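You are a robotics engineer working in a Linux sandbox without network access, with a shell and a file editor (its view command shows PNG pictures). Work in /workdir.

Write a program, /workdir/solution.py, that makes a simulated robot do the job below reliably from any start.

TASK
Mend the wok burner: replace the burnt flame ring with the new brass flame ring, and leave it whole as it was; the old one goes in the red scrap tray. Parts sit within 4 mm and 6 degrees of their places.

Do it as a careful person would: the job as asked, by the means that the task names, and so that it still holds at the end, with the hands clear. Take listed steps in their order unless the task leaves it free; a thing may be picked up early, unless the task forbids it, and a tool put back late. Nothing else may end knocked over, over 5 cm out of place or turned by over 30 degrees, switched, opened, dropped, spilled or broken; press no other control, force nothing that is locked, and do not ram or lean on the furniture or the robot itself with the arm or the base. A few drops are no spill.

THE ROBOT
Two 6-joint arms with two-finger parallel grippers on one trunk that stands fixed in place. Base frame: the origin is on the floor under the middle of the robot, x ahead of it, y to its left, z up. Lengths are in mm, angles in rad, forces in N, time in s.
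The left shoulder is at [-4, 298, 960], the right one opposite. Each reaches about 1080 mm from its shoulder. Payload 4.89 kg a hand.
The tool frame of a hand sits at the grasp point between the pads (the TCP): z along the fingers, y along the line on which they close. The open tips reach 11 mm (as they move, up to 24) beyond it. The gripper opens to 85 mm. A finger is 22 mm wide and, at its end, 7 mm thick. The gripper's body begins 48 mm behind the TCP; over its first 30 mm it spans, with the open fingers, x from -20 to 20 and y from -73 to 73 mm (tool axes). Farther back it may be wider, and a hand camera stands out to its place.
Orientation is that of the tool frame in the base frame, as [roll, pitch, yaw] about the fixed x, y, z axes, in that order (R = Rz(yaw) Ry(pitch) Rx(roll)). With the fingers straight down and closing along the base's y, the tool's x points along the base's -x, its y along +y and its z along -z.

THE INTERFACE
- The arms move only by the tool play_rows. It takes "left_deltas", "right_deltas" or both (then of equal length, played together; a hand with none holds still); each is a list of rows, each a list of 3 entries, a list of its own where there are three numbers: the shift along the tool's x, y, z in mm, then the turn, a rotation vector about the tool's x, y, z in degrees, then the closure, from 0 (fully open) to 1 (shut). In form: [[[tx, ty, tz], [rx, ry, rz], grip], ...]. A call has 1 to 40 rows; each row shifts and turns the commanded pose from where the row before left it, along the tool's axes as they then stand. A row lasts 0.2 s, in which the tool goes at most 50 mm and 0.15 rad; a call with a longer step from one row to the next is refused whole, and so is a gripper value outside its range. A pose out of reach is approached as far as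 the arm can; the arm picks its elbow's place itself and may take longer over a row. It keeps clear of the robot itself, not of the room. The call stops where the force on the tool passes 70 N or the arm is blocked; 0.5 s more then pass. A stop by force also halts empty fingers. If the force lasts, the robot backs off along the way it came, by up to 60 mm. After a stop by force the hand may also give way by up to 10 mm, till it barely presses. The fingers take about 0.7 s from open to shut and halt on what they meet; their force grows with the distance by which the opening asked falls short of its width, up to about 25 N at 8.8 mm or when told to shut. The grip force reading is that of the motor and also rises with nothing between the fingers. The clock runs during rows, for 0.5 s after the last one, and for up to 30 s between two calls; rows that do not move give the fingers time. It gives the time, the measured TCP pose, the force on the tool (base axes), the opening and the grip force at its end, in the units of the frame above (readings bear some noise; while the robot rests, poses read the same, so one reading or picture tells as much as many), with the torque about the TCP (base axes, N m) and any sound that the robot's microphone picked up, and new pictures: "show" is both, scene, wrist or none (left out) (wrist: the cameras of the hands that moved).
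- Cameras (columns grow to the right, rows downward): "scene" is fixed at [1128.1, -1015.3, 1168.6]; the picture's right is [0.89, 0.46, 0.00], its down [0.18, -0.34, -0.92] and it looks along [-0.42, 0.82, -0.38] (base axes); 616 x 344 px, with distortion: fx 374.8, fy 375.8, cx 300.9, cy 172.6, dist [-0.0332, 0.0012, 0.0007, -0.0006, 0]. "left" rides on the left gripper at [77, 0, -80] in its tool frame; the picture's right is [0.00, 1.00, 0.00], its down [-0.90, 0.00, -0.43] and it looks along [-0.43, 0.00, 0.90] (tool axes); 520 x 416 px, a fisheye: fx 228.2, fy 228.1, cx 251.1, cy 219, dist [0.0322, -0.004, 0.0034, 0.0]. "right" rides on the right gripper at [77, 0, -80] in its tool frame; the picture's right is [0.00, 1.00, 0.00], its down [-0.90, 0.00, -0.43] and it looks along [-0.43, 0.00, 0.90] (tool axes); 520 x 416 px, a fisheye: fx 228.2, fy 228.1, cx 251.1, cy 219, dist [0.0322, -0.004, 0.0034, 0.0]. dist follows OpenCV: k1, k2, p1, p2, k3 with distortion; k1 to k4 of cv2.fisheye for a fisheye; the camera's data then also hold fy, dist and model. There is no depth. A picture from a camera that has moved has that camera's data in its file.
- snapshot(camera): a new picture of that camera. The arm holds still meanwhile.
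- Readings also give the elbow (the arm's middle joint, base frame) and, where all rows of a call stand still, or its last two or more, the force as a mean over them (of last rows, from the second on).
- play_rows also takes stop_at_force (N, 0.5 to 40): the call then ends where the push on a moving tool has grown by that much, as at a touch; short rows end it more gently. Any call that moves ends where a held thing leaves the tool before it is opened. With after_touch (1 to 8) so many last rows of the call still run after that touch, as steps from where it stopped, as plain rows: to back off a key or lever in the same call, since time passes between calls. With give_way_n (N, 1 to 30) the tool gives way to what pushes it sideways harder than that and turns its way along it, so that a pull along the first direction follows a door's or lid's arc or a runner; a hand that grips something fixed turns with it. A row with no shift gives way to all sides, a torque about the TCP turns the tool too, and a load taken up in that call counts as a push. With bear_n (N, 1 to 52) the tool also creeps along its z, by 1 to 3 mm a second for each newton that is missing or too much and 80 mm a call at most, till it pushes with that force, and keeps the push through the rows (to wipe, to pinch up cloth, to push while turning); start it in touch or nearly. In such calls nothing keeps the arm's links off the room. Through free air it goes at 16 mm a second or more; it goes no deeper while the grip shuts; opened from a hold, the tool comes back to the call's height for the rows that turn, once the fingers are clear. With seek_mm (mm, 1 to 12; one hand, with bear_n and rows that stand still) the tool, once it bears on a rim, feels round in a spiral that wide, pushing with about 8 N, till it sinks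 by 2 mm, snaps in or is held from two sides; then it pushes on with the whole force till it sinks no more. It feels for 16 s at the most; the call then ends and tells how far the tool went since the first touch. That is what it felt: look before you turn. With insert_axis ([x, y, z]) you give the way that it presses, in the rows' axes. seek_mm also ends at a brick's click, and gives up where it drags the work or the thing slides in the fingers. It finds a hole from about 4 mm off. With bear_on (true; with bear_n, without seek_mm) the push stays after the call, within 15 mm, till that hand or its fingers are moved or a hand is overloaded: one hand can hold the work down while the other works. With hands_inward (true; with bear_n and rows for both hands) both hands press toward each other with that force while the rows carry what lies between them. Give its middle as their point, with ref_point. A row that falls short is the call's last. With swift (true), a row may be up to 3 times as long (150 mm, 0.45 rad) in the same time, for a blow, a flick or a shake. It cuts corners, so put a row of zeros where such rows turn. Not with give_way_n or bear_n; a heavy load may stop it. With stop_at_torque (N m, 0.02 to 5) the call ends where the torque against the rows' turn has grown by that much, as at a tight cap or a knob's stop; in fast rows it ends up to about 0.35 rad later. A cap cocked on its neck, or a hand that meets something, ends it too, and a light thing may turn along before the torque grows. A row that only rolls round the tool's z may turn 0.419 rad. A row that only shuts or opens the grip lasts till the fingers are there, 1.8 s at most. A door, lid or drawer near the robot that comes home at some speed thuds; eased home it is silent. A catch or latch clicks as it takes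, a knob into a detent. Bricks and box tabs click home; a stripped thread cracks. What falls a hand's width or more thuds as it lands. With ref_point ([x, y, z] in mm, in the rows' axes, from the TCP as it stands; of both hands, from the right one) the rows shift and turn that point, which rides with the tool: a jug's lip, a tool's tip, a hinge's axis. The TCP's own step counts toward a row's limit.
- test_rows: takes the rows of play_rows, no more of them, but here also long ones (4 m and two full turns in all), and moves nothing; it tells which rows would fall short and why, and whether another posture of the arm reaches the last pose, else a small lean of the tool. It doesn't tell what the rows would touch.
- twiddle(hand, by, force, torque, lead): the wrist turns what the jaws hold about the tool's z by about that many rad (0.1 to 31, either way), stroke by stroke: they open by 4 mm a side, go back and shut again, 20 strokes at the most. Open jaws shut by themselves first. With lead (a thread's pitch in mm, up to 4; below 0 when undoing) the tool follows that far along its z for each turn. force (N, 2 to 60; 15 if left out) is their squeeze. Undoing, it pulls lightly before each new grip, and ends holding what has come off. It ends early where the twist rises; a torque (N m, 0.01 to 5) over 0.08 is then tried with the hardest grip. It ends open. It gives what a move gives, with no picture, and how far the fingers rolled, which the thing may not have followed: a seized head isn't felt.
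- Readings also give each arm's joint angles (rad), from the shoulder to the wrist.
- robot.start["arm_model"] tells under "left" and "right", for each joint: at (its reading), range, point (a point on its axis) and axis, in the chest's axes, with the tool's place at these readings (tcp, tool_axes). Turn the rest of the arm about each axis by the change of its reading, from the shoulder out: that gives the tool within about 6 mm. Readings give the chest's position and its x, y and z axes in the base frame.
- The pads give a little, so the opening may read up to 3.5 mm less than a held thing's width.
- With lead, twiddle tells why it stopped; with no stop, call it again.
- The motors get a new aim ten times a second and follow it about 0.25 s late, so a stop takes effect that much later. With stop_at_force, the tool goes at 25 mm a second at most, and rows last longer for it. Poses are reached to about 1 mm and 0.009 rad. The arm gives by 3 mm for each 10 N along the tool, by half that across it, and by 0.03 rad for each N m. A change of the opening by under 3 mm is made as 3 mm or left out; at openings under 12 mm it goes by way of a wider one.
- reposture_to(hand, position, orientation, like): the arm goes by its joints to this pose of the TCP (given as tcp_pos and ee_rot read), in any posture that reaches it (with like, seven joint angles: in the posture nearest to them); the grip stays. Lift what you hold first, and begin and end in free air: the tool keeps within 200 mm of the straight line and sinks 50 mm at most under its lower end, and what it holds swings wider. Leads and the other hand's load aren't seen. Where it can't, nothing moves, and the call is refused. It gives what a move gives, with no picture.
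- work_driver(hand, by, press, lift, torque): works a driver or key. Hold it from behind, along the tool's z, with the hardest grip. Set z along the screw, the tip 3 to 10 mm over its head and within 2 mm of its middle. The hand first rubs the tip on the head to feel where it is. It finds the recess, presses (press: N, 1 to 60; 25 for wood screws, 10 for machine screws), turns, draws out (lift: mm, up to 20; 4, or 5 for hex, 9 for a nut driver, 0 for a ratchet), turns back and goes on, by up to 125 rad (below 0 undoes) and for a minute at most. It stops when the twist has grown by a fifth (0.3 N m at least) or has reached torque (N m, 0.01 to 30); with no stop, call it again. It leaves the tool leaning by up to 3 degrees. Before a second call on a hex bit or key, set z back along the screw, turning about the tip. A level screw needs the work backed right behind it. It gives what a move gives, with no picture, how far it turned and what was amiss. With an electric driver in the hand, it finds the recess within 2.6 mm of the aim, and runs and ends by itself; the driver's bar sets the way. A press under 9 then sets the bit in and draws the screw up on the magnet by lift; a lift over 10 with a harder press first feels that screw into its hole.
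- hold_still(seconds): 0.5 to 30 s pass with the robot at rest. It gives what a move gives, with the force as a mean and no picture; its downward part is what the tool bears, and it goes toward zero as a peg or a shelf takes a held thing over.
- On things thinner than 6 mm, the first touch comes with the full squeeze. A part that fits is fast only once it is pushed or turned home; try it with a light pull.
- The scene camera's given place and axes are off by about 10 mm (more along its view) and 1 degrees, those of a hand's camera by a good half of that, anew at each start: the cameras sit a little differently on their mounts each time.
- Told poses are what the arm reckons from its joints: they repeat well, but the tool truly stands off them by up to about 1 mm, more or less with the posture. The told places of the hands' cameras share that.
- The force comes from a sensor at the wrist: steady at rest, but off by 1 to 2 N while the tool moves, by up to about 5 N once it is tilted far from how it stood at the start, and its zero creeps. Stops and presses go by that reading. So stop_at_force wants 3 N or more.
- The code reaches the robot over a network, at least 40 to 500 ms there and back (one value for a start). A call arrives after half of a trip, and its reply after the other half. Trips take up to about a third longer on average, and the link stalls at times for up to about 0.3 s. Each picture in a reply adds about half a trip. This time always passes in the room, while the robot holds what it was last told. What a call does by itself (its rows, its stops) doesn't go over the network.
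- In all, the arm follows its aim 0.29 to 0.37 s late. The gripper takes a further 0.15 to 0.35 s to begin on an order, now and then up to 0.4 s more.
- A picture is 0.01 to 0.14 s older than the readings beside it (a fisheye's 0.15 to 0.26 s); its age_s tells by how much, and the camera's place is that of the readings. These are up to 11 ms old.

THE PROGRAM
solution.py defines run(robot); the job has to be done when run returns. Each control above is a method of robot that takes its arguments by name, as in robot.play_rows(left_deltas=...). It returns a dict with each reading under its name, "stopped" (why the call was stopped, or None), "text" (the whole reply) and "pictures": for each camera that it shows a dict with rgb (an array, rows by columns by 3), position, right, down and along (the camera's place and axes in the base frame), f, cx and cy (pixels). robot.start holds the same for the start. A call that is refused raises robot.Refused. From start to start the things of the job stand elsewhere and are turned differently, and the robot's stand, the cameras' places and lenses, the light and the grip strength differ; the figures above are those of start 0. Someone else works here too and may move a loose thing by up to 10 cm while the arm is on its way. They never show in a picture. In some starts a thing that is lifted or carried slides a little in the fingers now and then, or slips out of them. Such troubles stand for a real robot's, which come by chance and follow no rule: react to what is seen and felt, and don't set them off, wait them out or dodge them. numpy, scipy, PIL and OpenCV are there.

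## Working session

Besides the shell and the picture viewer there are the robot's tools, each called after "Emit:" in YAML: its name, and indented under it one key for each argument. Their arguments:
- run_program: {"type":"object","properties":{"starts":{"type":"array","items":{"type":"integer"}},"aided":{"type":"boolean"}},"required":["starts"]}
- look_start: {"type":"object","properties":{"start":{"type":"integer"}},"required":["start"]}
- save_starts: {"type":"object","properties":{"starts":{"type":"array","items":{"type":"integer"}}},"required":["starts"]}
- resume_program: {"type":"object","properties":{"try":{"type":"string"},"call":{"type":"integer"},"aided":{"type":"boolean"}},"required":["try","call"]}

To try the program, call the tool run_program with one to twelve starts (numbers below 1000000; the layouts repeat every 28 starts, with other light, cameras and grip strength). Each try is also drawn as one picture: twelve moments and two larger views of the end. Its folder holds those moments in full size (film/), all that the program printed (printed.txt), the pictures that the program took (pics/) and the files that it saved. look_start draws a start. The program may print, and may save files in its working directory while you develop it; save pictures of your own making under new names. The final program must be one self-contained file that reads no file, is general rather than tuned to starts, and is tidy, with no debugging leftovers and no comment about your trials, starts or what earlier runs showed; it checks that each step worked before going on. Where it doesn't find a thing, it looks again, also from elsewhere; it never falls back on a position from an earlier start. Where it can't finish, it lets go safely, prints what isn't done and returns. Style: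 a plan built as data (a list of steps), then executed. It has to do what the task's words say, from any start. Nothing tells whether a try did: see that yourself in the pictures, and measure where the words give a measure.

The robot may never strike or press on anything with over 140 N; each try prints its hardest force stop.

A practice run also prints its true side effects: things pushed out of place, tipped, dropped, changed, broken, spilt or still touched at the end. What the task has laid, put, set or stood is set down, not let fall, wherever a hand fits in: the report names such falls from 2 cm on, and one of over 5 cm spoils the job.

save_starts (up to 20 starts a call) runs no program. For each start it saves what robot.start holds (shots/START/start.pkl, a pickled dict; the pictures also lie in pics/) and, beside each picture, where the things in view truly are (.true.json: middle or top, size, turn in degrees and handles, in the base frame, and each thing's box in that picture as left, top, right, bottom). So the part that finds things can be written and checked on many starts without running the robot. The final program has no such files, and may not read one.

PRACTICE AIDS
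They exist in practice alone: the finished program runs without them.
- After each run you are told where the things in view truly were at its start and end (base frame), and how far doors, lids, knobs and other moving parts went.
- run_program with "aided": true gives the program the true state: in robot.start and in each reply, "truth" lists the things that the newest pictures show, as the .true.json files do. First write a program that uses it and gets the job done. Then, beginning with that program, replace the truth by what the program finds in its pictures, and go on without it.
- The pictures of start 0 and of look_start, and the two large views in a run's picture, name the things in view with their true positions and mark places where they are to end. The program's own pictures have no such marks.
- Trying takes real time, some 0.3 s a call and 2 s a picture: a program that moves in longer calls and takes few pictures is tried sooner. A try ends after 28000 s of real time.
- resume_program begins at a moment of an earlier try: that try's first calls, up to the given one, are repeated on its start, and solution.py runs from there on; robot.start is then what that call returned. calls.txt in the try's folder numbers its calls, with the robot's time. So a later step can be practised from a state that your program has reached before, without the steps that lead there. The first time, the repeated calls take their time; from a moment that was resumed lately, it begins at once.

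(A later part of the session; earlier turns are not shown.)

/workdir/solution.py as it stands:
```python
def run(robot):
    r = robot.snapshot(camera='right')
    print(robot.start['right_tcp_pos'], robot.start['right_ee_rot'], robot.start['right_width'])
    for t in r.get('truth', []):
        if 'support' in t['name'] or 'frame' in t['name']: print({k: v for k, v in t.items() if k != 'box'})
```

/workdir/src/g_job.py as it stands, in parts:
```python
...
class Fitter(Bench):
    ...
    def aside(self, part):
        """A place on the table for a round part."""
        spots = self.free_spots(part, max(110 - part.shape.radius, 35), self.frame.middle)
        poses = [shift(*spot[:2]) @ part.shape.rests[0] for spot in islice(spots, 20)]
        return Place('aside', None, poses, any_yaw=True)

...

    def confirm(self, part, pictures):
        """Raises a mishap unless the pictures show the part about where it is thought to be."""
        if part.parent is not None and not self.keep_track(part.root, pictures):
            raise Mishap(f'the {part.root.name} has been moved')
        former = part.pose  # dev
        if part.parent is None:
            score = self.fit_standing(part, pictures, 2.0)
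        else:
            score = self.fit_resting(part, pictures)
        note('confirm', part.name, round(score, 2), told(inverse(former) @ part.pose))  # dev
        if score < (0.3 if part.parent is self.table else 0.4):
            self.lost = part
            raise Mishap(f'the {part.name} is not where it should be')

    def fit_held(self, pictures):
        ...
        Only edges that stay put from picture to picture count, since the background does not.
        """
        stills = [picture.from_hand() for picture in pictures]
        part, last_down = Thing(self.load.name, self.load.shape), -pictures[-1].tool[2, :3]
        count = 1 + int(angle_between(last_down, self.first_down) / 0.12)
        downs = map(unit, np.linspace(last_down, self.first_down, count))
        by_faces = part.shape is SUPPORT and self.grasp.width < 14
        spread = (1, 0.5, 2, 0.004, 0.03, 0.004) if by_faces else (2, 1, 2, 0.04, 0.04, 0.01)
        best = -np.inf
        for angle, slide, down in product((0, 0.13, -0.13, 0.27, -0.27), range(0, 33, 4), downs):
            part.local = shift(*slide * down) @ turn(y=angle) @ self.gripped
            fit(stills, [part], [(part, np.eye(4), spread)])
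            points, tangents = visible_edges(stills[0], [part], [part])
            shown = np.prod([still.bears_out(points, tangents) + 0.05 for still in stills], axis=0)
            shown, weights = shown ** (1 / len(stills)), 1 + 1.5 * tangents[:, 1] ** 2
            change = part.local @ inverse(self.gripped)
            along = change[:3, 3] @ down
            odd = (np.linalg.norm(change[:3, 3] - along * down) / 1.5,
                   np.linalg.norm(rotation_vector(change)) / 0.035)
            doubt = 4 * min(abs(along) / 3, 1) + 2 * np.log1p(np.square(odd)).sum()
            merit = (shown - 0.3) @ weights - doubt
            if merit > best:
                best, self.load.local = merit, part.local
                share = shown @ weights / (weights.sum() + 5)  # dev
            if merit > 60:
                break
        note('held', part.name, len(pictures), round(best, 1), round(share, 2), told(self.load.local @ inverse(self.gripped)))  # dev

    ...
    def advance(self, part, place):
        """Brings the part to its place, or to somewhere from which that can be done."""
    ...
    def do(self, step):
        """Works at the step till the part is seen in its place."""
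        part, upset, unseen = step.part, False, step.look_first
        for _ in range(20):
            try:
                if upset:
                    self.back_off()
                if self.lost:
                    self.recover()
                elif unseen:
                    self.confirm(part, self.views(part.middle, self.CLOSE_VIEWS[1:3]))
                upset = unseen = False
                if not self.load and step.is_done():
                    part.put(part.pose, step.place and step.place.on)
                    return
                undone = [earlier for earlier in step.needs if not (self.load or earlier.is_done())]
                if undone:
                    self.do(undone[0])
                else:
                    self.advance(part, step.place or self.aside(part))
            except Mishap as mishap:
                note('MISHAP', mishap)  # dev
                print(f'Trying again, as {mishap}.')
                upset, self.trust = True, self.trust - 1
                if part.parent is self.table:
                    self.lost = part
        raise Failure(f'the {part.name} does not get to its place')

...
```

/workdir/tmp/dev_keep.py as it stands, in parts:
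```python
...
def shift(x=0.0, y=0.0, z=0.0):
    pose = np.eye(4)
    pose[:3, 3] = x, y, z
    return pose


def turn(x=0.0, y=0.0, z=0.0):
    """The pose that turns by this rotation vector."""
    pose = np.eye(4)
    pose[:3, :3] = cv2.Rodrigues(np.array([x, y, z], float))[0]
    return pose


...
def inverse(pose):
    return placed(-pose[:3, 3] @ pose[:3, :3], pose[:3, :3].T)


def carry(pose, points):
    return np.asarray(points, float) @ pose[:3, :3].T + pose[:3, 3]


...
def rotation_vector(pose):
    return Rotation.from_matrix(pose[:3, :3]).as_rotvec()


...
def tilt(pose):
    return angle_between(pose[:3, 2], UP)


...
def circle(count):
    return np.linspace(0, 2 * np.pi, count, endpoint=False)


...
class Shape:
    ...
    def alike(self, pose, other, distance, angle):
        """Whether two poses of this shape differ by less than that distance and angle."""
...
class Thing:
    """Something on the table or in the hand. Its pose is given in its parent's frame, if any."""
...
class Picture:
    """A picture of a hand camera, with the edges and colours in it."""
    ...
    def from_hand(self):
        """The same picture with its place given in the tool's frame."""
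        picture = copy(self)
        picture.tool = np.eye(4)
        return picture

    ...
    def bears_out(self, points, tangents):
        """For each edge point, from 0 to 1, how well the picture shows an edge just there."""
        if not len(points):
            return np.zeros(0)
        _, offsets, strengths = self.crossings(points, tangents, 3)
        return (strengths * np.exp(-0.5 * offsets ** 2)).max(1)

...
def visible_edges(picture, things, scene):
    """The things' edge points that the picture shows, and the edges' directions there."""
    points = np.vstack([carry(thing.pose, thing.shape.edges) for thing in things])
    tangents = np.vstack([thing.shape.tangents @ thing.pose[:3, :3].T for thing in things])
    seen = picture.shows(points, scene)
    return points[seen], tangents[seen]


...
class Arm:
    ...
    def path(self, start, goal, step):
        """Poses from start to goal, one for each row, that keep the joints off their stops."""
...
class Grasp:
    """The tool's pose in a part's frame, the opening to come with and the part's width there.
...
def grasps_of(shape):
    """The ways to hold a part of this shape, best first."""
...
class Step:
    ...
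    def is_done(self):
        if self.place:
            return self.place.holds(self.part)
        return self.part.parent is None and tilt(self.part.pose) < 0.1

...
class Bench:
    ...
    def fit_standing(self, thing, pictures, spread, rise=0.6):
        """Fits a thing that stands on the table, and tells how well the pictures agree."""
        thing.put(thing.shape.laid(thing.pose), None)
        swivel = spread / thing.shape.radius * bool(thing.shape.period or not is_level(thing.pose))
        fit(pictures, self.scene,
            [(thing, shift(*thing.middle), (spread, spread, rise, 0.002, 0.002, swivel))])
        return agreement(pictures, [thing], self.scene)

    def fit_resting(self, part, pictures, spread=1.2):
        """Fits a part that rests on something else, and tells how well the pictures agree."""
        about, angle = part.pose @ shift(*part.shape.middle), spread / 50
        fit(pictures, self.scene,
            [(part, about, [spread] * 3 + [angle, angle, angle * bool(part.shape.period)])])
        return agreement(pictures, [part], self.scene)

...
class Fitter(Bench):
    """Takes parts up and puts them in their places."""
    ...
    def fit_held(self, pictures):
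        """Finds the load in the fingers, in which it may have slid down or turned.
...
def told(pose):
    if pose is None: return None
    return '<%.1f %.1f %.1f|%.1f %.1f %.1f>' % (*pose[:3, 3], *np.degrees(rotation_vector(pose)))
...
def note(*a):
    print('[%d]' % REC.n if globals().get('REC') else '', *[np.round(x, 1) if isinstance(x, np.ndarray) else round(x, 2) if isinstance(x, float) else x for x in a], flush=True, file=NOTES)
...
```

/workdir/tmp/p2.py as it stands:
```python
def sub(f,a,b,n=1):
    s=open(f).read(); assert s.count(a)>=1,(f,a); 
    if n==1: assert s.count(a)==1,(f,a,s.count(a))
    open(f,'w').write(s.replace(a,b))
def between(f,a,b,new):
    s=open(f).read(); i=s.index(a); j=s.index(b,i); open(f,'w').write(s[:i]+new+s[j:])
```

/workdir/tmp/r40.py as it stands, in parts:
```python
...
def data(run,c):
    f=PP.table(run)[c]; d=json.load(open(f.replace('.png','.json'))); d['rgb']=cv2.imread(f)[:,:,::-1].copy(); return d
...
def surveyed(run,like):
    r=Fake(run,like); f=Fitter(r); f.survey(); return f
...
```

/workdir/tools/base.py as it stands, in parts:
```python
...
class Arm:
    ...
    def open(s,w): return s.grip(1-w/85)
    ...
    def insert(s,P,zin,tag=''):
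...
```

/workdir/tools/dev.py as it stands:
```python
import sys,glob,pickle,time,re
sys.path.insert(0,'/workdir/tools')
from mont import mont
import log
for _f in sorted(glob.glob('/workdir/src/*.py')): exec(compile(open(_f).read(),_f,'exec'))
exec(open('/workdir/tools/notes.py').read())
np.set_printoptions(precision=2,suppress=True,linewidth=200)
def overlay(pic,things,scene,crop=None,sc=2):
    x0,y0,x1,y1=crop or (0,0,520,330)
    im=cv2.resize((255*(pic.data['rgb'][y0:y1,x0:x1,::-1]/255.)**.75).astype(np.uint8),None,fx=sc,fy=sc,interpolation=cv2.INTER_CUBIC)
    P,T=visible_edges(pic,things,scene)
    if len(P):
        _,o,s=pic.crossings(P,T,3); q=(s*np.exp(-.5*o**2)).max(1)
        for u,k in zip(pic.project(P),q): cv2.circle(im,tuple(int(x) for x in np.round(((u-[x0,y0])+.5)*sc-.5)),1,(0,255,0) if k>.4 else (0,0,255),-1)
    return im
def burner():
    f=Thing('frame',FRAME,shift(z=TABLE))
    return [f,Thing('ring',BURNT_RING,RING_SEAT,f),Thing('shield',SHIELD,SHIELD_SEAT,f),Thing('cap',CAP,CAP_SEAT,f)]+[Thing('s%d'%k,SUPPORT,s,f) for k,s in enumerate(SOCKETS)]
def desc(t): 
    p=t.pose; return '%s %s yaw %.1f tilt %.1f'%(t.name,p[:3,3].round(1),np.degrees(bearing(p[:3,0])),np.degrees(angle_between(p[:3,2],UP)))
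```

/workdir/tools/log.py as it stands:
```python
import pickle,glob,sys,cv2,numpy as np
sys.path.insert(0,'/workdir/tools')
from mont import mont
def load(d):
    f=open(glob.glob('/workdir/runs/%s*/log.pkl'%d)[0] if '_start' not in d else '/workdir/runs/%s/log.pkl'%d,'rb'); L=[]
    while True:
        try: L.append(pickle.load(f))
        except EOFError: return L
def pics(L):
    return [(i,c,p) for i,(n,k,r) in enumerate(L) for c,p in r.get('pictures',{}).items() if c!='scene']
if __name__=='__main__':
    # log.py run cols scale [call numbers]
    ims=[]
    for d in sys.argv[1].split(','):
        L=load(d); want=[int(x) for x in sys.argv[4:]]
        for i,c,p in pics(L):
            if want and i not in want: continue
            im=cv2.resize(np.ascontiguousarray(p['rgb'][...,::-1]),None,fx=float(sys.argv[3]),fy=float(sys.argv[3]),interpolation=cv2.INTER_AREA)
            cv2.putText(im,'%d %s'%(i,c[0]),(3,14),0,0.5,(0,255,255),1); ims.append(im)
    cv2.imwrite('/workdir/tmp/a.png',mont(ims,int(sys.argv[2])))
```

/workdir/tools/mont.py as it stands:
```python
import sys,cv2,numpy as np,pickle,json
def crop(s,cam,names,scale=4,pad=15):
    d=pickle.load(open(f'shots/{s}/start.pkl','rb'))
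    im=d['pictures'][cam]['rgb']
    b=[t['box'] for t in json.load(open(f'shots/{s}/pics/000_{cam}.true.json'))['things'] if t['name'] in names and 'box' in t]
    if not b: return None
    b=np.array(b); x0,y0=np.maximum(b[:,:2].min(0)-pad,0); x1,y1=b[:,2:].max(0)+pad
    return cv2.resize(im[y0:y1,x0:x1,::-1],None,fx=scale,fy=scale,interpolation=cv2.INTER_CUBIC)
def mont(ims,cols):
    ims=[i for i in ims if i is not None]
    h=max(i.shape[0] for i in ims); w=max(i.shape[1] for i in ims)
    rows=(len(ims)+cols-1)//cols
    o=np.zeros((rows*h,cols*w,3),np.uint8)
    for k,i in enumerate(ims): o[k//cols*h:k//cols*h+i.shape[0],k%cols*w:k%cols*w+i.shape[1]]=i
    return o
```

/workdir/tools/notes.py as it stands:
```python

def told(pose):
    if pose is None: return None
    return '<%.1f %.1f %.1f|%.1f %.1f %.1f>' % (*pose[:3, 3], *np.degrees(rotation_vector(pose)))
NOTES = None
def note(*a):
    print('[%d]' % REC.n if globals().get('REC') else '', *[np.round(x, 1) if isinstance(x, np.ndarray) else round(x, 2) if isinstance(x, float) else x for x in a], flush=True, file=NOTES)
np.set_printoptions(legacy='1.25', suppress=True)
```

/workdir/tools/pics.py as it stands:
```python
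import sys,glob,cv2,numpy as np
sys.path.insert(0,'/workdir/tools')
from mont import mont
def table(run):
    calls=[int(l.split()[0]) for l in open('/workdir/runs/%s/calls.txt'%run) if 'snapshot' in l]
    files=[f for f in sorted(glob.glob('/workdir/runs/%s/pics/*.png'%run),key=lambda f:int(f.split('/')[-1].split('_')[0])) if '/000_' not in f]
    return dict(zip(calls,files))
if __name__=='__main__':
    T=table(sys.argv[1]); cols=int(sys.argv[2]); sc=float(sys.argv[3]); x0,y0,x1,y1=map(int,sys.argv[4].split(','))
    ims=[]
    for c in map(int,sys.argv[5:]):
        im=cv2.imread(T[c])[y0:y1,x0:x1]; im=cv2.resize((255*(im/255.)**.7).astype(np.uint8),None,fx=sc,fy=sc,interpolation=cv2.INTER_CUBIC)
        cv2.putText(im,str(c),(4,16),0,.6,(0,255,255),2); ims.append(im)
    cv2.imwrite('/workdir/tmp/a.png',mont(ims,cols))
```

View /workdir/tmp/a.png

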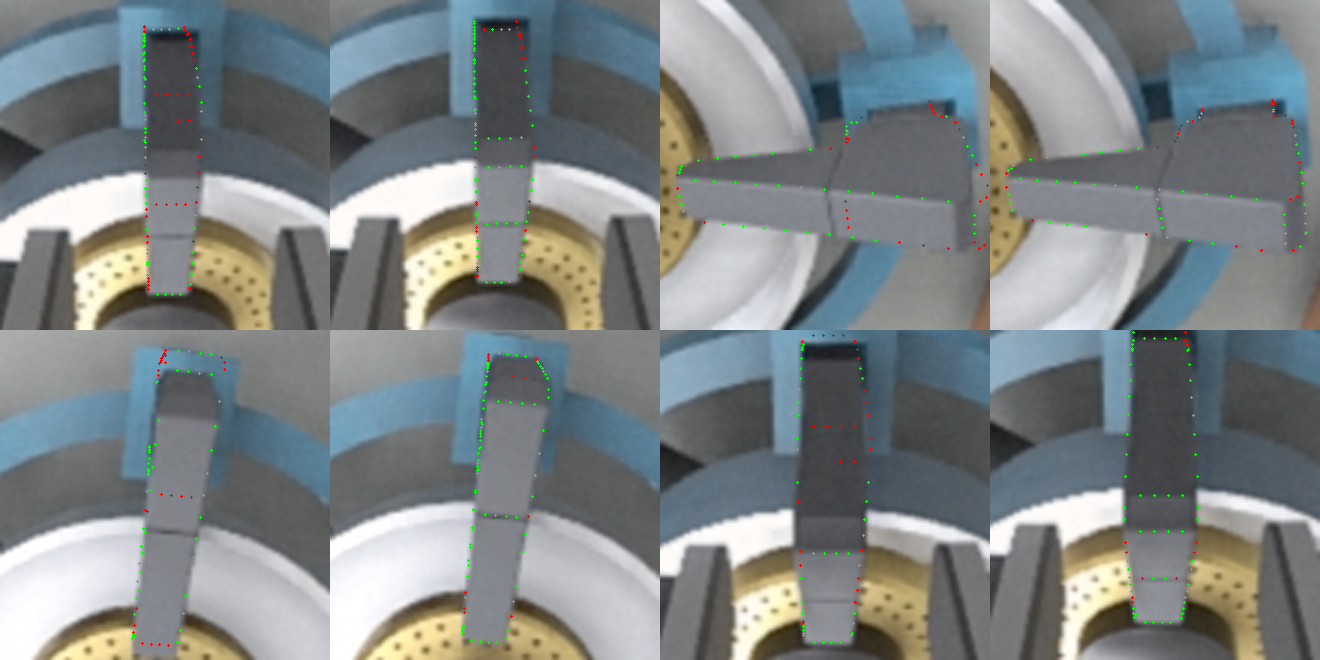

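```bash
cd /workdir/tmp; cat > r42.py <<'E'
from r40 import *
import io,contextlib
with contextlib.redirect_stdout(io.StringIO()): f=surveyed('034_start40','035_start40')
pic=lambda c,o=12: Picture(data('034_start40',c),f.arm.camera,o)
g=grasps_of(SUPPORT)[0]; s=f.supports[1]
f.load,f.grasp,f.gripped,f.first_down=s,g,inverse(g.pose),UP.copy(); s.parent=f.hand; ims=[]
for cs,centre,tl in (((280,284),(696,-333,878),12),((357,361),(695,-332,875.5),16)):
    P=[pic(c) for c in cs]; s.local=f.gripped
    f.fit_held(P); est=s.local
    true=shift(*centre)@turn(z=np.radians(153.6))@turn(y=-np.radians(tl))@shift(*-SUPPORT.middle)
    tl_=inverse(P[1].tool)@true; print('true change',told(tl_@inverse(f.gripped)))
    stills=[p.from_hand() for p in P]; part=Thing('p',SUPPORT)
    def merit(local):
        part.local=local; fit(stills,[part],[(part,np.eye(4),(1,.5,2,.004,.03,.004))])
        points,tangents=visible_edges(stills[0],[part],[part])
        shown=np.prod([st.bears_out(points,tangents)+.05 for st in stills],axis=0)**.5; w=1+1.5*tangents[:,1]**2
        cross=tangents[:,1]**2>.5
        return round((shown-.3)@w,1),len(points),'cross',cross.sum(),round(shown[cross].sum(),1),told(part.local@inverse(f.gripped))
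    for nm,l in (('est',est),('true',tl_)):
        print(nm,merit(l))
        for st in stills: ims.append(overlay(st,[part],[part],(200,170,310,340),3))
    for a in (0,.13,-.13,.27,-.27):
        print('  ',a,max(merit(shift(z=sl)@turn(y=a)@f.gripped) for sl in range(0,33,4)))
cv2.imwrite('a.png',mont(ims,4))
E
python r42.py
```

```text
 held pan support 2 2 5.3 0.4 <-2.9 0.3 27.0|0.0 -1.4 0.2>
true change <-9.2 0.4 23.5|-0.1 10.7 -0.1>
est (12.9, 71, 'cross', 24, 9.2, '<-3.3 0.4 27.4|0.1 -1.2 0.4>')
true (23.9, 74, 'cross', 24, 12.8, '<-9.6 0.1 22.9|-0.1 10.3 0.1>')
   0 (10.3, 71, 'cross', 24, 9.1, '<-2.7 0.2 26.9|0.0 -1.5 0.2>')
   0.13 (14.0, 74, 'cross', 24, 10.7, '<0.2 -0.5 19.0|-0.1 7.3 -0.2>')
   -0.13 (12.4, 69, 'cross', 24, 11.1, '<-0.5 0.2 34.1|0.0 -7.9 0.1>')
   0.27 (12.3, 75, 'cross', 24, 13.1, '<-1.9 -0.6 19.1|-0.1 16.1 -0.0>')
   -0.27 (5.8, 69, 'cross', 24, 6.3, '<-0.2 -0.1 1.1|-0.1 -12.4 -0.1>')
 held pan support 2 2 -2.2 0.3 <-1.7 0.4 -1.6|0.2 0.6 0.0>
true change <-7.5 0.7 -3.5|0.1 14.6 0.3>
est (4.1, 77, 'cross', 24, 6.3, '<-2.2 0.4 -1.8|0.3 1.1 0.1>')
true (15.5, 56, 'cross', 16, 7.1, '<-8.2 0.0 -5.1|-0.1 13.0 0.3>')
   0 (1.8, 77, 'cross', 24, 5.9, '<-1.7 0.4 -1.6|0.2 0.6 0.0>')
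   0.13 (-5.9, 72, 'cross', 24, 3.2, '<-0.8 -0.5 1.9|-0.1 7.2 -0.0>')
   -0.13 (0.8, 68, 'cross', 24, 6.2, '<0.3 0.1 4.4|-0.1 -6.7 0.0>')
   0.27 (-6.0, 56, 'cross', 16, 1.8, '<0.5 0.4 2.2|-0.3 17.0 0.1>')
   -0.27 (-1.3, 69, 'cross', 24, 4.5, '<1.3 -0.0 -2.6|-0.1 -17.4 -0.0>')
```

View /workdir/tmp/a.png

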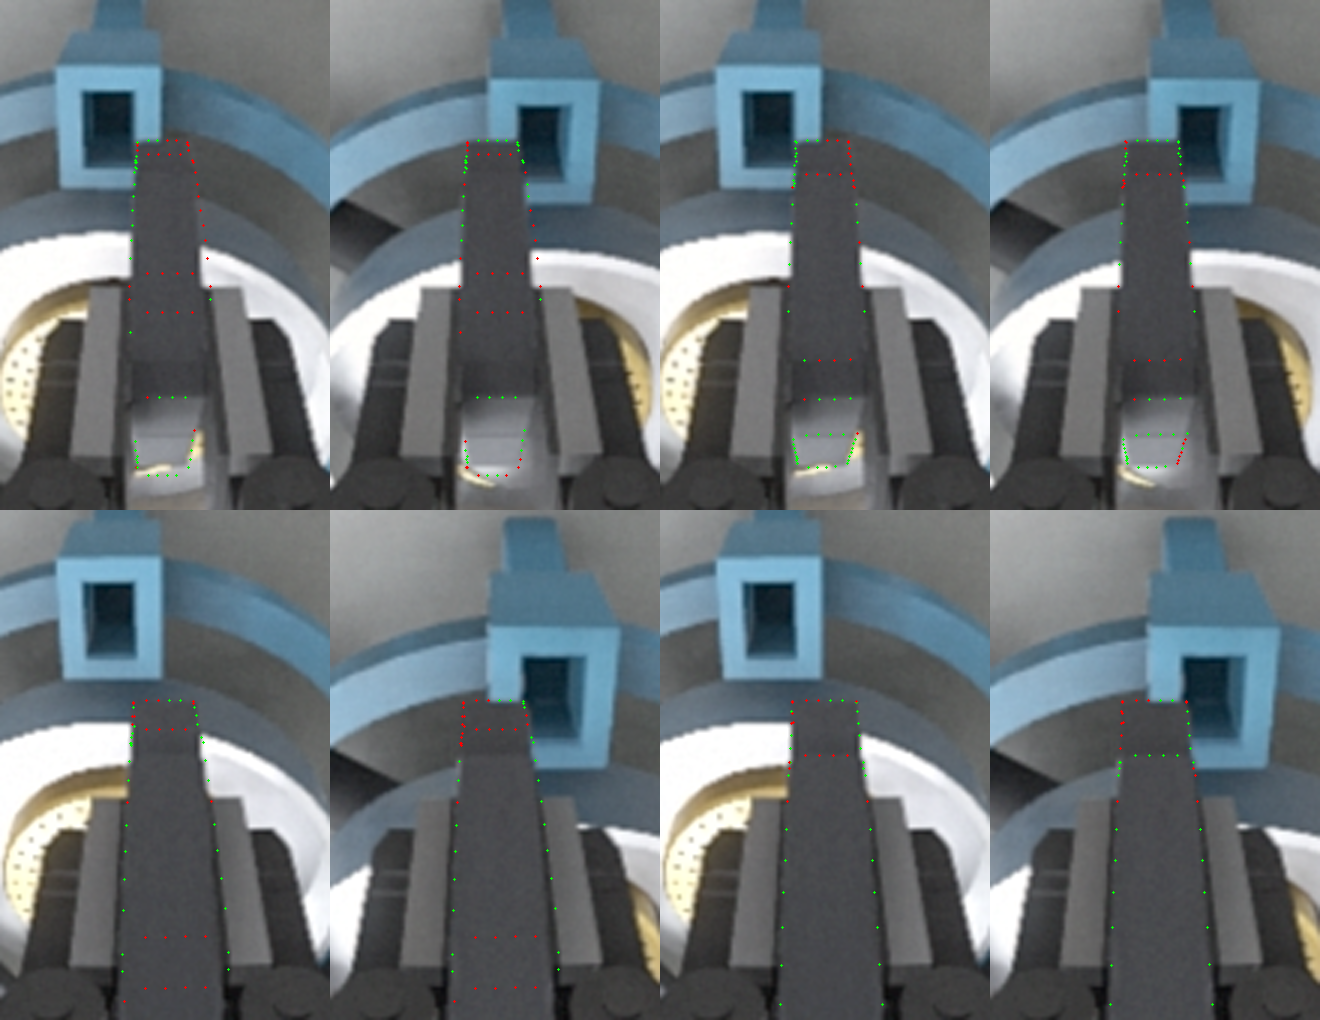

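```bash
cd /workdir/tmp; cat > r43.py <<'E'
from r40 import *
import io,contextlib
with contextlib.redirect_stdout(io.StringIO()): f=surveyed('034_start40','035_start40')
pic=lambda c,o=12: Picture(data('034_start40',c),f.arm.camera,o)
g=grasps_of(SUPPORT)[0]; s=f.supports[1]
f.load,f.grasp,f.gripped,f.first_down=s,g,inverse(g.pose),UP.copy(); s.parent=f.hand; ims=[]
for c in (273,278,280,303):
    P=[pic(c)]; s.local=f.gripped; f.first_down=-P[0].tool[2,:3]
    f.fit_held(P); part=Thing('p',SUPPORT,s.local); print(c,told(P[0].tool))
    ims.append(overlay(P[0].from_hand(),[part],[part],(200,170,310,340),3))
cv2.imwrite('a.png',mont(ims,4))
E
python r43.py; cd ..; grep -h 'held pan support' runs/0[23]*/notes.txt | sed 's/[<>|]/ /g' | awk '$6==2 && ($11>6||$11<-6) {print $7,$8,$9,$11,$13}' | sort -k4 -n | awk '{printf "%s; ", $0}' | cut -c1-3000
```

```text
 held pan support 2 1 13.6 0.46 <0.2 0.0 -4.0|-0.2 -2.1 -0.0>
273 <692.7 -301.7 931.3|-41.7 -174.6 -0.1>
 held pan support 2 1 16.0 0.52 <-0.6 0.5 34.2|-0.0 -7.9 0.0>
278 <704.9 -321.8 1016.0|-13.5 179.4 -0.4>
 held pan support 2 1 12.0 0.48 <0.1 -0.4 18.9|-0.1 7.3 -0.0>
280 <693.3 -301.1 929.4|-40.1 -173.4 -0.7>
 held pan support 2 1 43.7 0.68 <-0.1 -0.2 -0.5|-0.2 -0.1 -0.0>
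303 <866.5 -314.2 933.2|172.2 52.2 -0.0>
42.1 0.71 -0.1 6.6 -2.5; 48.3 0.76 -0.2 7.5 -2.2; 9.5 0.57 -2.2 7.5 -0.9; 18.8 0.51 0.1 7.8 -2.5; 44.4 0.75 0.6 8.2 -5.3; 47.4 0.76 -0.3 8.2 0.4; 56.8 0.85 -0.4 8.4 0.3; 9.4 0.56 -3.6 9.3 0.4; 16.5 0.45 -2.3 10.1 -0.8; 51.6 0.8 0.6 10.1 -1.6; 17.6 0.48 0.1 10.2 -1.2; 53.6 0.78 -0.4 11.2 -0.3; -3.1 0.35 -8.1 11.8 -3.1; 48.2 0.77 0.2 15.4 0.3; 1.6 0.36 -7.1 16.2 -0.9; -4.3 0.33 -11.8 16.3 -2.2; -6.1 0.3 -10.1 16.6 -3.4; -2.9 0.36 -13.5 17.7 -3.0; 8.9 0.39 0.4 19.0 -0.1; 15.7 0.43 -0.1 19.4 -0.4; 2.8 0.36 -2.8 21.4 0.2; 30.2 0.6 -0.7 23.6 -0.6; 30.1 0.6 -0.8 24.0 -1.2; 47.4 0.72 -0.6 24.9 0.2; 54.2 0.78 -1.0 25.4 0.3; 
```

View /workdir/tmp/a.png

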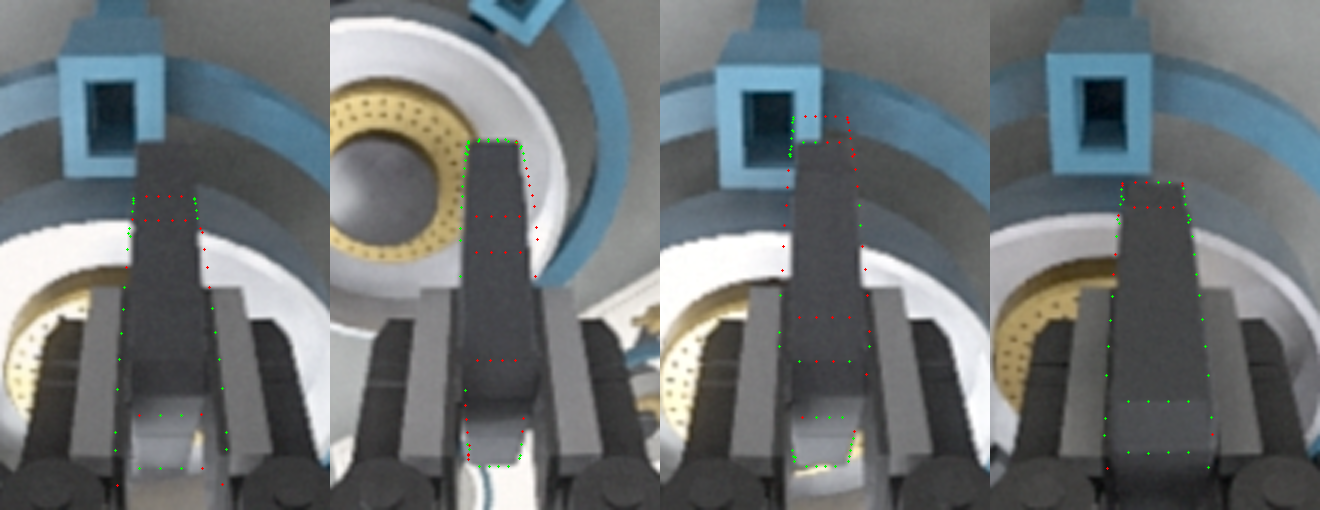

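```bash
cd /workdir; mkdir -p tmp/ds; cat > tmp/collect.py <<'E'
import sys,os,pickle,tempfile,numpy as np,io,contextlib
def entries(p):
    f=open(p,'rb')
    while True:
        try: yield pickle.load(f)
        except EOFError: return
def collect(run):
    d='/workdir/runs/'+run; it=entries(d+'/log.pkl')
    class Rb:
        class Refused(Exception): pass
        start=next(it)[2]; n=0
        def __getattr__(s,name):
            def call(**k):
                nm,_,r=next(it); assert nm==name,(nm,name,s.n); s.n+=1
                if name=='snapshot':
                    for p in r['pictures'].values(): p['call']=s.n
                return r
            return call
    src=open(d+'/solution.py').read(); G={'__name__':'sol'}
    import types; m=types.ModuleType('sol'); sys.modules['sol']=m; G=m.__dict__
    exec(compile(src,'sol','exec'),G); F=G['Fitter']; out=[]
    class NoDump:
        dump=staticmethod(lambda *a:None)
    G['_pickle']=NoDump
    P0=G['Picture'].__init__
    def init(s,data,camera,opening): P0(s,data,camera,opening); s.opening=opening
    G['Picture'].__init__=init
    def snap(f,kind,part,pics):
        return dict(kind=kind,run=run,part=part.name,side=f.arm.side,mount=f.arm.camera.mount.copy(),hand=f.hand.local,pics=[(p.data['call'],p.opening) for p in pics],
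            things={t.name:(t.parent and t.parent.name,t.local) for t in f.things+[f.table]})
    c0,h0=F.confirm,F.fit_held
    def confirm(f,part,pics):
        D=snap(f,'confirm',part,pics); out.append(D)
        try: return c0(f,part,pics)
        finally: D['result']=part.local
    def held(f,pics):
        D=snap(f,'held',f.load,pics); D.update(gripped=f.gripped,width=f.grasp.width,gkind=f.grasp.kind,first_down=getattr(f,'first_down',-pics[0].tool[2,:3])); out.append(D)
        h0(f,pics); D['result']=f.load.local
    F.confirm,F.fit_held=confirm,held
    os.chdir(tempfile.mkdtemp()); rb=Rb(); o=io.StringIO()
    with contextlib.redirect_stdout(o): G['run'](rb)
    print(run,len(out),rb.n,sum(1 for _ in open(d+'/calls.txt')),'Traceback' in o.getvalue(),flush=True)
    pickle.dump(out,open('/workdir/tmp/ds/%s.pkl'%run,'wb'))
collect(sys.argv[1])
E
cd runs; ls -d 031_* 032_* 035_* 033_* 021_* 030_* | OMP_NUM_THREADS=1 OPENBLAS_NUM_THREADS=1 xargs -P2 -n1 python ../tmp/collect.py > ../tmp/collect.txt 2>&1; cat ../tmp/collect.txt
```

```text
Still running in the background as job /tmp/bash_jobs.1000/b5ee46d7346b (pid 28729).
```

```bash
cd /workdir; cat tmp/collect.txt
```

```text
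021_start38 53 308 308 False
021_start46 53 306 306 False
021_start48 53 306 306 False
021_start47 53 306 306 False
021_start49 54 318 318 False
021_start50 53 314 314 False
021_start51 53 308 308 False
021_start52 56 344 344 False
030_start11 62 409 409 False
030_start15 58 458 458 False
030_start17 42 297 297 False
030_start2 67 500 500 False
030_start4 60 428 428 False
031_start1002 54 309 309 False
031_start1007 54 307 307 False
031_start1014 54 306 306 False
030_start6 95 679 679 False
031_start1019 55 332 332 False
031_start1047 54 309 309 False
031_start1050 54 306 306 False
031_start1049 55 334 334 False
032_start28 54 307 307 False
031_start1066 55 328 328 False
```

```bash
cd /workdir; tail -n +24 tmp/collect.txt; cat > tmp/ds.py <<'E'
import sys,json,io,contextlib; sys.path.insert(0,'/workdir/tools')
from dev import *
import dev
class R: pass
def entries(p):
    f=open(p,'rb')
    while True:
        try: yield pickle.load(f)
        except EOFError: return
def cases(run,kind):
    data={}; truth={}
    for n,(nm,k,r) in enumerate(entries('/workdir/runs/%s/log.pkl'%run)):
        if n==0: R.start=r
        if nm=='snapshot': data[n]=list(r['pictures'].values())[0]; truth[n]=r.get('truth')
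    f=Fitter(R); by={t.name:t for t in f.things+[f.table,f.hand]}
    for D in pickle.load(open('/workdir/tmp/ds/%s.pkl'%run,'rb')):
        if D['kind']!=kind or not D['pics']: continue
        f.arm=f.arms[D['side']=='right']; f.arm.camera.mount=D['mount']; f.hand.local=D['hand']
        for k,(p,l) in D['things'].items(): by[k].parent=by.get(p); by[k].local=l
        D['truth']=truth[D['pics'][-1][0]]
        yield f,by[D['part']],(lambda: [Picture(data[c],f.arm.camera,o) for c,o in D['pics']]),D
RUNS=sorted(p.split('/')[-1][:-4] for p in glob.glob('/workdir/tmp/ds/*.pkl'))
E
cat > tmp/c1.py <<'E'
from ds import *
for run_ in RUNS[int(sys.argv[1])::2]:
    for f,part,pics,D in cases(run_,'confirm'):
        if part.parent in (None,f.table): continue
        P=pics(); root=part.root; f.fit_standing(root,P,2.5)
        former=part.local; s0=f.fit_resting(part,P); l0=part.local; best=(-1,None)
        for side,lean in product(circle(2 if part.shape.period else 4),(0.1,0.2)):
            part.local=former@turn(z=side)@shift(12*lean,0,40*lean)@turn(y=lean)@turn(z=-side)
            s=f.fit_resting(part,P)
            if not part.shape.alike(former,part.local,3.5,0.09) and s>best[0]: best=(s,part.local)
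        print('%5.2f'%(best[0]-s0),'%.2f'%s0,run_,D['pics'][-1][0],len(P),part.name.replace(' ','_'),part.parent.name.replace(' ','_'),told(inverse(former)@l0),best[1] is not None and told(inverse(former)@best[1]),flush=True)
E
```

```text
032_start29 54 312 312 False
032_start30 54 311 311 False
032_start31 56 319 319 False
032_start32 55 329 329 False
032_start33 55 333 333 False
032_start34 54 306 306 False
032_start35 54 303 303 False
033_start10 62 464 464 False
033_start17 69 463 463 False
```

```bash
cd /workdir/tmp; export OMP_NUM_THREADS=1 OPENBLAS_NUM_THREADS=1; (timeout 570 python c1.py 0 > c1_0.txt 2>&1 & timeout 570 python c1.py 1 > c1_1.txt 2>&1; wait); cat c1_0.txt c1_1.txt > c1.txt; wc -l c1.txt; cut -d' ' -f3,4 c1.txt | grep -o '0[0-9][0-9]_start[0-9]*' | sort -u | wc -l; sort -k1 -g -r c1.txt | head -24 | cut -c1-190
```

```text
883 c1.txt
36
 0.20 0.55 035_start40 181 1 burnt_flame_ring scrap_tray <-3.8 1.9 0.4|1.8 -0.1 0.0> <-3.9 3.7 1.3|-0.2 -0.8 -0.0>
 0.03 0.56 021_start47 41 1 pan_support_2 burner_frame <0.2 0.4 0.3|0.4 0.5 0.0> <0.8 -0.1 4.0|-0.7 7.3 0.1>
 0.02 0.48 030_start4 403 1 pan_support_1 burner_frame <-0.1 -0.2 0.7|0.1 0.1 -0.4> <3.4 0.5 3.2|0.7 4.0 0.2>
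 0.01 0.72 033_start17 321 1 wind_shield burner_frame <-0.7 -0.8 -1.1|-5.1 3.7 0.0> <-0.5 -1.0 -0.4|-6.0 3.9 -0.2>
 0.01 0.57 032_start28 282 1 pan_support_1 burner_frame <-0.1 -0.1 0.1|-0.2 -0.2 -0.4> <-0.0 -0.3 3.0|-0.8 -5.4 -0.5>
-0.00 0.77 021_start49 301 2 burnt_flame_ring scrap_tray <1.2 -3.9 -0.3|0.1 -0.6 -0.0> <1.2 -3.9 -0.1|0.2 -1.3 0.0>
-0.00 0.75 032_start29 299 2 burner_cap burner_frame <-0.0 -0.3 -0.7|-0.4 0.2 -0.0> <-0.1 0.6 1.2|5.2 1.1 0.1>
-0.00 0.63 021_start51 307 2 pan_support_1 burner_frame <-0.5 -0.1 1.3|0.1 0.4 -0.1> <0.8 0.1 4.3|0.1 -5.6 0.4>
-0.00 0.62 021_start51 17 1 pan_support_1 burner_frame <0.4 -1.4 0.8|-1.7 0.2 -0.5> <-0.7 -1.2 3.7|-1.3 -5.7 -0.5>
-0.00 0.55 030_start4 17 1 pan_support_1 burner_frame <0.1 -0.5 0.6|-0.8 0.1 -0.0> <-0.4 -1.0 3.7|-1.4 -5.4 -0.1>
-0.01 0.81 032_start28 286 2 burnt_flame_ring scrap_tray <0.4 -3.5 -1.3|0.1 -0.1 -0.0> <0.3 -3.4 -1.2|0.3 -0.1 -0.0>
-0.01 0.75 030_start6 129 1 pan_support_2 slotted_block <-0.2 -0.9 -0.6|-0.3 0.7 -0.4> <0.8 -1.2 2.2|-0.1 -5.3 -1.1>
-0.01 0.75 021_start49 294 2 burnt_flame_ring scrap_tray <1.2 -3.9 -0.1|-0.0 -0.4 -0.0> <1.1 -3.9 0.1|1.4 -0.4 -0.0>
-0.01 0.68 030_start2 400 1 pan_support_3 burner_frame <0.5 1.0 0.3|0.8 0.3 0.1> <-0.2 0.9 5.1|1.4 3.6 0.2>
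-0.01 0.60 032_start33 43 1 pan_support_2 burner_frame <-0.3 0.1 -0.1|0.3 0.6 -0.2> <-1.7 0.2 8.1|0.1 -13.0 0.2>
-0.01 0.53 032_start34 281 1 pan_support_1 burner_frame <-0.0 -0.4 0.6|-0.4 0.1 -0.2> <-0.5 -0.8 3.1|-1.0 -5.2 -0.4>
-0.01 0.48 032_start33 308 1 pan_support_1 burner_frame <-0.4 -0.9 0.2|-1.1 0.6 -0.4> <0.3 -0.9 3.2|-1.0 7.4 -0.3>
-0.02 0.67 030_start2 17 1 pan_support_1 burner_frame <-0.4 0.2 0.1|0.2 0.0 0.5> <0.7 0.3 3.9|0.8 -5.7 0.6>
-0.02 0.64 033_start3 417 1 pan_support_3 burner_frame <-0.2 -0.8 -0.3|-0.1 -0.4 -0.5> <0.5 -1.0 1.7|0.1 -5.7 -1.1>
-0.02 0.64 032_start30 260 1 pan_support_2 burner_frame <0.3 0.3 -0.0|0.3 0.2 0.2> <0.9 0.1 2.4|0.0 7.0 -0.1>
-0.02 0.64 031_start1066 67 1 pan_support_3 burner_frame <-0.2 0.3 -0.3|0.5 0.4 0.4> <1.0 0.2 4.5|0.7 1.8 0.2>
-0.02 0.63 031_start1066 17 1 pan_support_1 burner_frame <0.3 -0.5 1.2|-0.9 -0.1 0.4> <1.0 -0.9 4.5|-1.6 -5.5 0.5>
-0.02 0.61 021_start52 66 1 pan_support_3 burner_frame <0.1 0.3 0.4|0.5 0.3 -0.3> <1.1 0.7 3.6|1.1 -5.3 -0.1>
-0.02 0.58 031_start1014 17 1 pan_support_1 burner_frame <0.4 -1.4 1.2|-1.6 -0.1 -0.5> <-0.1 -1.2 3.7|-1.3 -5.3 -0.5>
```

```bash
cd /workdir; cp -r src tmp/bak5; python - <<'E'
import sys; sys.path.insert(0,'tmp')
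from p2 import sub, between
G='src/g_job.py'
sub(G,'''    def confirm(self, part, pictures):
''','''    def fit_seated(self, part, pictures):
        """Fits a part that rests on something; in a fitting place it may be wedged askew."""
        seats = [pose for home in self.homes[part.shape] for pose in home.poses
                 if home.on is part.parent and part.shape.alike(pose, part.local, 20, 0.5)]
        sides = [turn(z=a) for a in circle(2 if part.shape.period else 6)]
        askew = [seat @ side @ shift(12 * lean, 0, 40 * lean) @ turn(y=lean) @ side.T
                 for seat, side, lean in product(seats, sides, (0.12, 0.22))]
        fitted = []
        for poses, doubt in (([part.local, *seats], 0.0), (askew, 0.06)):
            for pose in poses:
                part.local = pose
                fitted.append((self.fit_resting(part, pictures) - doubt, part.local))
        score, part.local = max(fitted, key=lambda item: item[0])
        note('   seated', [round(s, 2) for s, _ in fitted])  # dev
        return score

    def confirm(self, part, pictures):
''')
sub(G,"""            score = self.fit_resting(part, pictures)
        note('confirm'""","""            score = self.fit_seated(part, pictures)
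        note('confirm'""")
sub(G,"""                    self.advance(part, step.place or self.aside(part))
""","""                    self.advance(part, step.place or self.aside(part))
                    unseen = not self.load and (step.look_first or not step.is_done())
""")
between(G,"        best = -np.inf\n        for angle, slide, down in","            if merit > best:","""        swivels = [(0, 0), *product((0.13, -0.13, 0.27, -0.27), (0, 25, 50))]
        best = -np.inf
        for (angle, lever), slide, down in product(swivels, range(0, 33, 4), downs):
            pivot = lever * down
            part.local = shift(*slide * down + pivot) @ turn(y=angle) @ shift(*-pivot) @ self.gripped
            fit(stills, [part], [(part, shift(*pivot), spread)])
            points, tangents = visible_edges(stills[0], [part], [part])
            shown = np.prod([still.bears_out(points, tangents) + 0.05 for still in stills], axis=0)
            shown, weights = shown ** (1 / len(stills)), 1 + 1.5 * tangents[:, 1] ** 2
            change = part.local @ inverse(self.gripped)
            moved = carry(change, pivot) - pivot
            along = moved @ down
            odd = (np.linalg.norm(moved - along * down) / 1.5,
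                   np.linalg.norm(rotation_vector(change)) / 0.035)
            doubt = 4 * min(abs(along) / 3, 1) + 2 * np.log1p(np.square(odd)).sum()
            merit = (shown - 0.3) @ weights - doubt
""")
E
cd tmp; python r43.py; python r42.py | grep -E 'held|true change'; cat > h1.py <<'E'
from ds import *
for run_ in RUNS[int(sys.argv[1])::2]:
    for f,part,pics,D in cases(run_,'held'):
        if part.shape is not SUPPORT or run_=='033_start3': continue
        f.load,f.gripped,f.first_down=part,D['gripped'],D['first_down']; f.grasp=Grasp(None,0,D['width'],0,D['gkind'])
        P=pics(); o=io.StringIO(); t=time.time()
        with contextlib.redirect_stdout(o): f.fit_held(P)
        ch=inverse(D['result'])@part.local; tip=np.linalg.norm(carry(ch,(0,0,-20))-(0,0,-20))
        tr=[t_ for t_ in D['truth'] or [] if t_['name']=='pan support' and np.linalg.norm(t_['centre']-part.middle)<35]
        print('%5.1f %4.1f'%(tip,np.degrees(np.linalg.norm(rotation_vector(ch)))),run_,D['pics'][-1][0],round(D['width']),o.getvalue().strip()[19:],'old',told(D['result']@inverse(D['gripped'])),[(np.round(t_['centre']-part.middle).tolist(),t_['tilt'],round(np.degrees(tilt(part.pose)))) for t_ in tr],'%.1fs'%(time.time()-t),flush=True)
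E
export OMP_NUM_THREADS=1 OPENBLAS_NUM_THREADS=1; (timeout 520 python h1.py 0 > h1_0.txt 2>&1 & timeout 520 python h1.py 1 > h1_1.txt 2>&1; wait); cat h1_0.txt h1_1.txt > h1.txt; wc -l h1.txt; sort -k1 -g -r h1.txt | head -20 | cut -c1-190
```

```text
 held pan support 2 1 14.0 0.52 <-11.8 0.0 23.1|-0.1 12.8 0.2>
273 <692.7 -301.7 931.3|-41.7 -174.6 -0.1>
 held pan support 2 1 30.0 0.64 <-8.8 0.1 22.3|-0.2 9.9 0.3>
278 <704.9 -321.8 1016.0|-13.5 179.4 -0.4>
 held pan support 2 1 23.9 0.59 <-8.4 -0.1 21.3|0.0 9.4 0.2>
280 <693.3 -301.1 929.4|-40.1 -173.4 -0.7>
 held pan support 2 1 43.7 0.68 <-0.1 -0.2 -0.5|-0.2 -0.1 -0.0>
303 <866.5 -314.2 933.2|172.2 52.2 -0.0>
 held pan support 2 2 14.4 0.5 <-7.9 -0.1 20.7|-0.1 9.1 0.3>
true change <-9.2 0.4 23.5|-0.1 10.7 -0.1>
 held pan support 2 2 -2.2 0.3 <-1.7 0.4 -1.6|0.2 0.6 0.0>
true change <-7.5 0.7 -3.5|0.1 14.6 0.3>
470 h1.txt
 30.0  9.1 030_start6 664 12 2 11.4 0.57 <-21.0 0.3 18.7|0.0 7.4 0.1> old <-2.9 0.9 3.8|0.1 16.4 -0.3> [([-1.0, 0.0, -3.0], 6, 7)] 2.5s
 27.1  4.8 030_start6 619 12 1 24.6 0.74 <-22.5 0.2 19.1|-0.0 3.8 -0.0> old <-0.8 0.6 -0.5|0.0 -1.0 -0.0> [([-1.0, -1.0, 0.0], 11, 11)] 1.4s
 20.7  7.7 030_start6 499 12 2 8.8 0.51 <-13.7 1.0 10.4|0.0 3.7 0.3> old <-1.7 0.9 1.1|0.1 11.4 -0.1> [([-2.0, 5.0, -9.0], 0, 5)] 2.2s
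 18.2  8.9 030_start6 481 12 1 10.2 0.5 <-10.3 0.8 7.4|0.1 5.3 0.1> old <-0.8 1.0 1.9|0.0 14.2 -0.1> [([-2.0, 8.0, -13.0], 1, 5)] 1.5s
 14.4  8.2 030_start6 547 12 2 4.9 0.46 <-13.1 1.0 10.0|0.1 5.2 0.2> old <0.5 0.6 -0.8|-0.0 -3.1 0.1> [([-1.0, 5.0, -10.0], 2, 6)] 2.1s
 13.9  6.7 030_start6 660 12 1 24.6 0.7 <-22.3 0.2 20.4|0.0 7.2 0.0> old <-4.8 1.1 14.0|-0.0 0.5 -0.1> [([-1.0, 0.0, -1.0], 8, 8)] 1.4s
 13.8 13.6 030_start6 612 12 1 7.2 0.46 <-10.8 0.8 7.9|0.1 6.1 0.2> old <0.1 -0.2 -1.9|-0.0 -7.5 0.0> [([-1.0, 8.0, -13.0], 1, 6)] 1.4s
 13.8  7.7 030_start6 564 12 2 2.6 0.42 <-10.1 0.7 6.5|0.1 4.7 0.3> old <-13.5 0.0 17.7|0.0 -3.0 -0.2> [([-2.0, 7.0, -13.0], 1, 5)] 4.9s
 13.3  2.8 030_start6 443 12 1 9.9 0.49 <-10.3 0.9 7.6|0.1 5.3 0.2> old <-1.3 1.3 0.4|0.1 8.1 -0.3> [([-2.0, 7.0, -13.0], 2, 8)] 1.6s
 12.8  6.3 030_start6 650 12 1 33.2 0.79 <-21.1 0.4 18.9|-0.0 7.5 0.0> old <-4.5 1.1 13.5|-0.0 1.3 -0.1> [([-1.0, 1.0, -2.0], 9, 10)] 1.5s
 12.7  5.4 030_start6 639 12 1 16.8 0.66 <-20.5 0.3 17.4|-0.0 4.8 0.1> old <-5.0 1.0 11.9|-0.0 -0.6 -0.1> [([-1.0, 1.0, -3.0], 8, 9)] 1.5s
 12.6 10.3 030_start6 426 12 1 11.9 0.54 <-12.4 1.1 9.3|0.1 4.9 0.1> old <-0.5 -0.7 -0.0|-0.0 -5.4 -0.1> [([-1.0, 6.0, -10.0], 1, 4)] 1.5s
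 12.5  3.5 030_start6 553 12 1 11.3 0.5 <-8.4 1.1 4.9|0.2 5.3 -0.0> old <-0.8 0.8 -1.8|0.1 8.8 -0.2> [([-2.0, 8.0, -16.0], 2, 9)] 1.2s
 12.0 13.6 030_start6 670 12 1 23.9 0.65 <-15.4 0.6 14.0|0.1 11.8 0.1> old <-2.0 -0.5 4.7|-0.0 -1.7 -0.1> [([-2.0, 7.0, -8.0], 8, 4)] 1.5s
 11.8  1.0 030_start6 505 12 1 23.8 0.62 <-11.0 -0.5 8.4|0.3 7.2 -0.3> old <-1.7 -0.8 2.3|0.4 8.2 -0.4> [([-3.0, 8.0, -11.0], 9, 4)] 1.3s
 11.3  4.5 030_start6 575 12 2 5.4 0.44 <-10.1 1.1 6.6|0.1 4.5 0.1> old <-3.6 1.1 1.9|0.1 9.0 -0.3> [([-2.0, 7.0, -13.0], 1, 7)] 2.4s
  9.4  5.4 030_start6 606 12 2 9.3 0.51 <-13.3 1.0 10.1|0.0 5.4 0.4> old <-5.1 1.3 2.6|0.1 0.1 -0.4> [([-1.0, 6.0, -11.0], 2, 6)] 2.4s
  8.0  5.6 030_start6 523 12 2 7.2 0.47 <-11.5 1.1 8.8|0.1 6.4 0.1> old <-4.4 1.1 2.2|0.1 0.9 -0.4> [([-1.0, 6.0, -12.0], 2, 6)] 2.4s
  7.9  8.4 030_start6 560 12 1 8.0 0.45 <-3.7 0.6 0.5|0.0 7.8 0.2> old <-3.1 -0.0 5.9|-0.0 -0.6 0.0> [([-4.0, 14.0, -19.0], 10, 1)] 1.3s
  7.9  7.2 030_start6 474 12 1 7.9 0.47 <-6.9 0.5 5.3|0.1 8.4 0.1> old <-0.8 -0.2 -1.1|-0.1 1.2 -0.1> [([-3.0, 11.0, -16.0], 4, 6)] 1.4s
```

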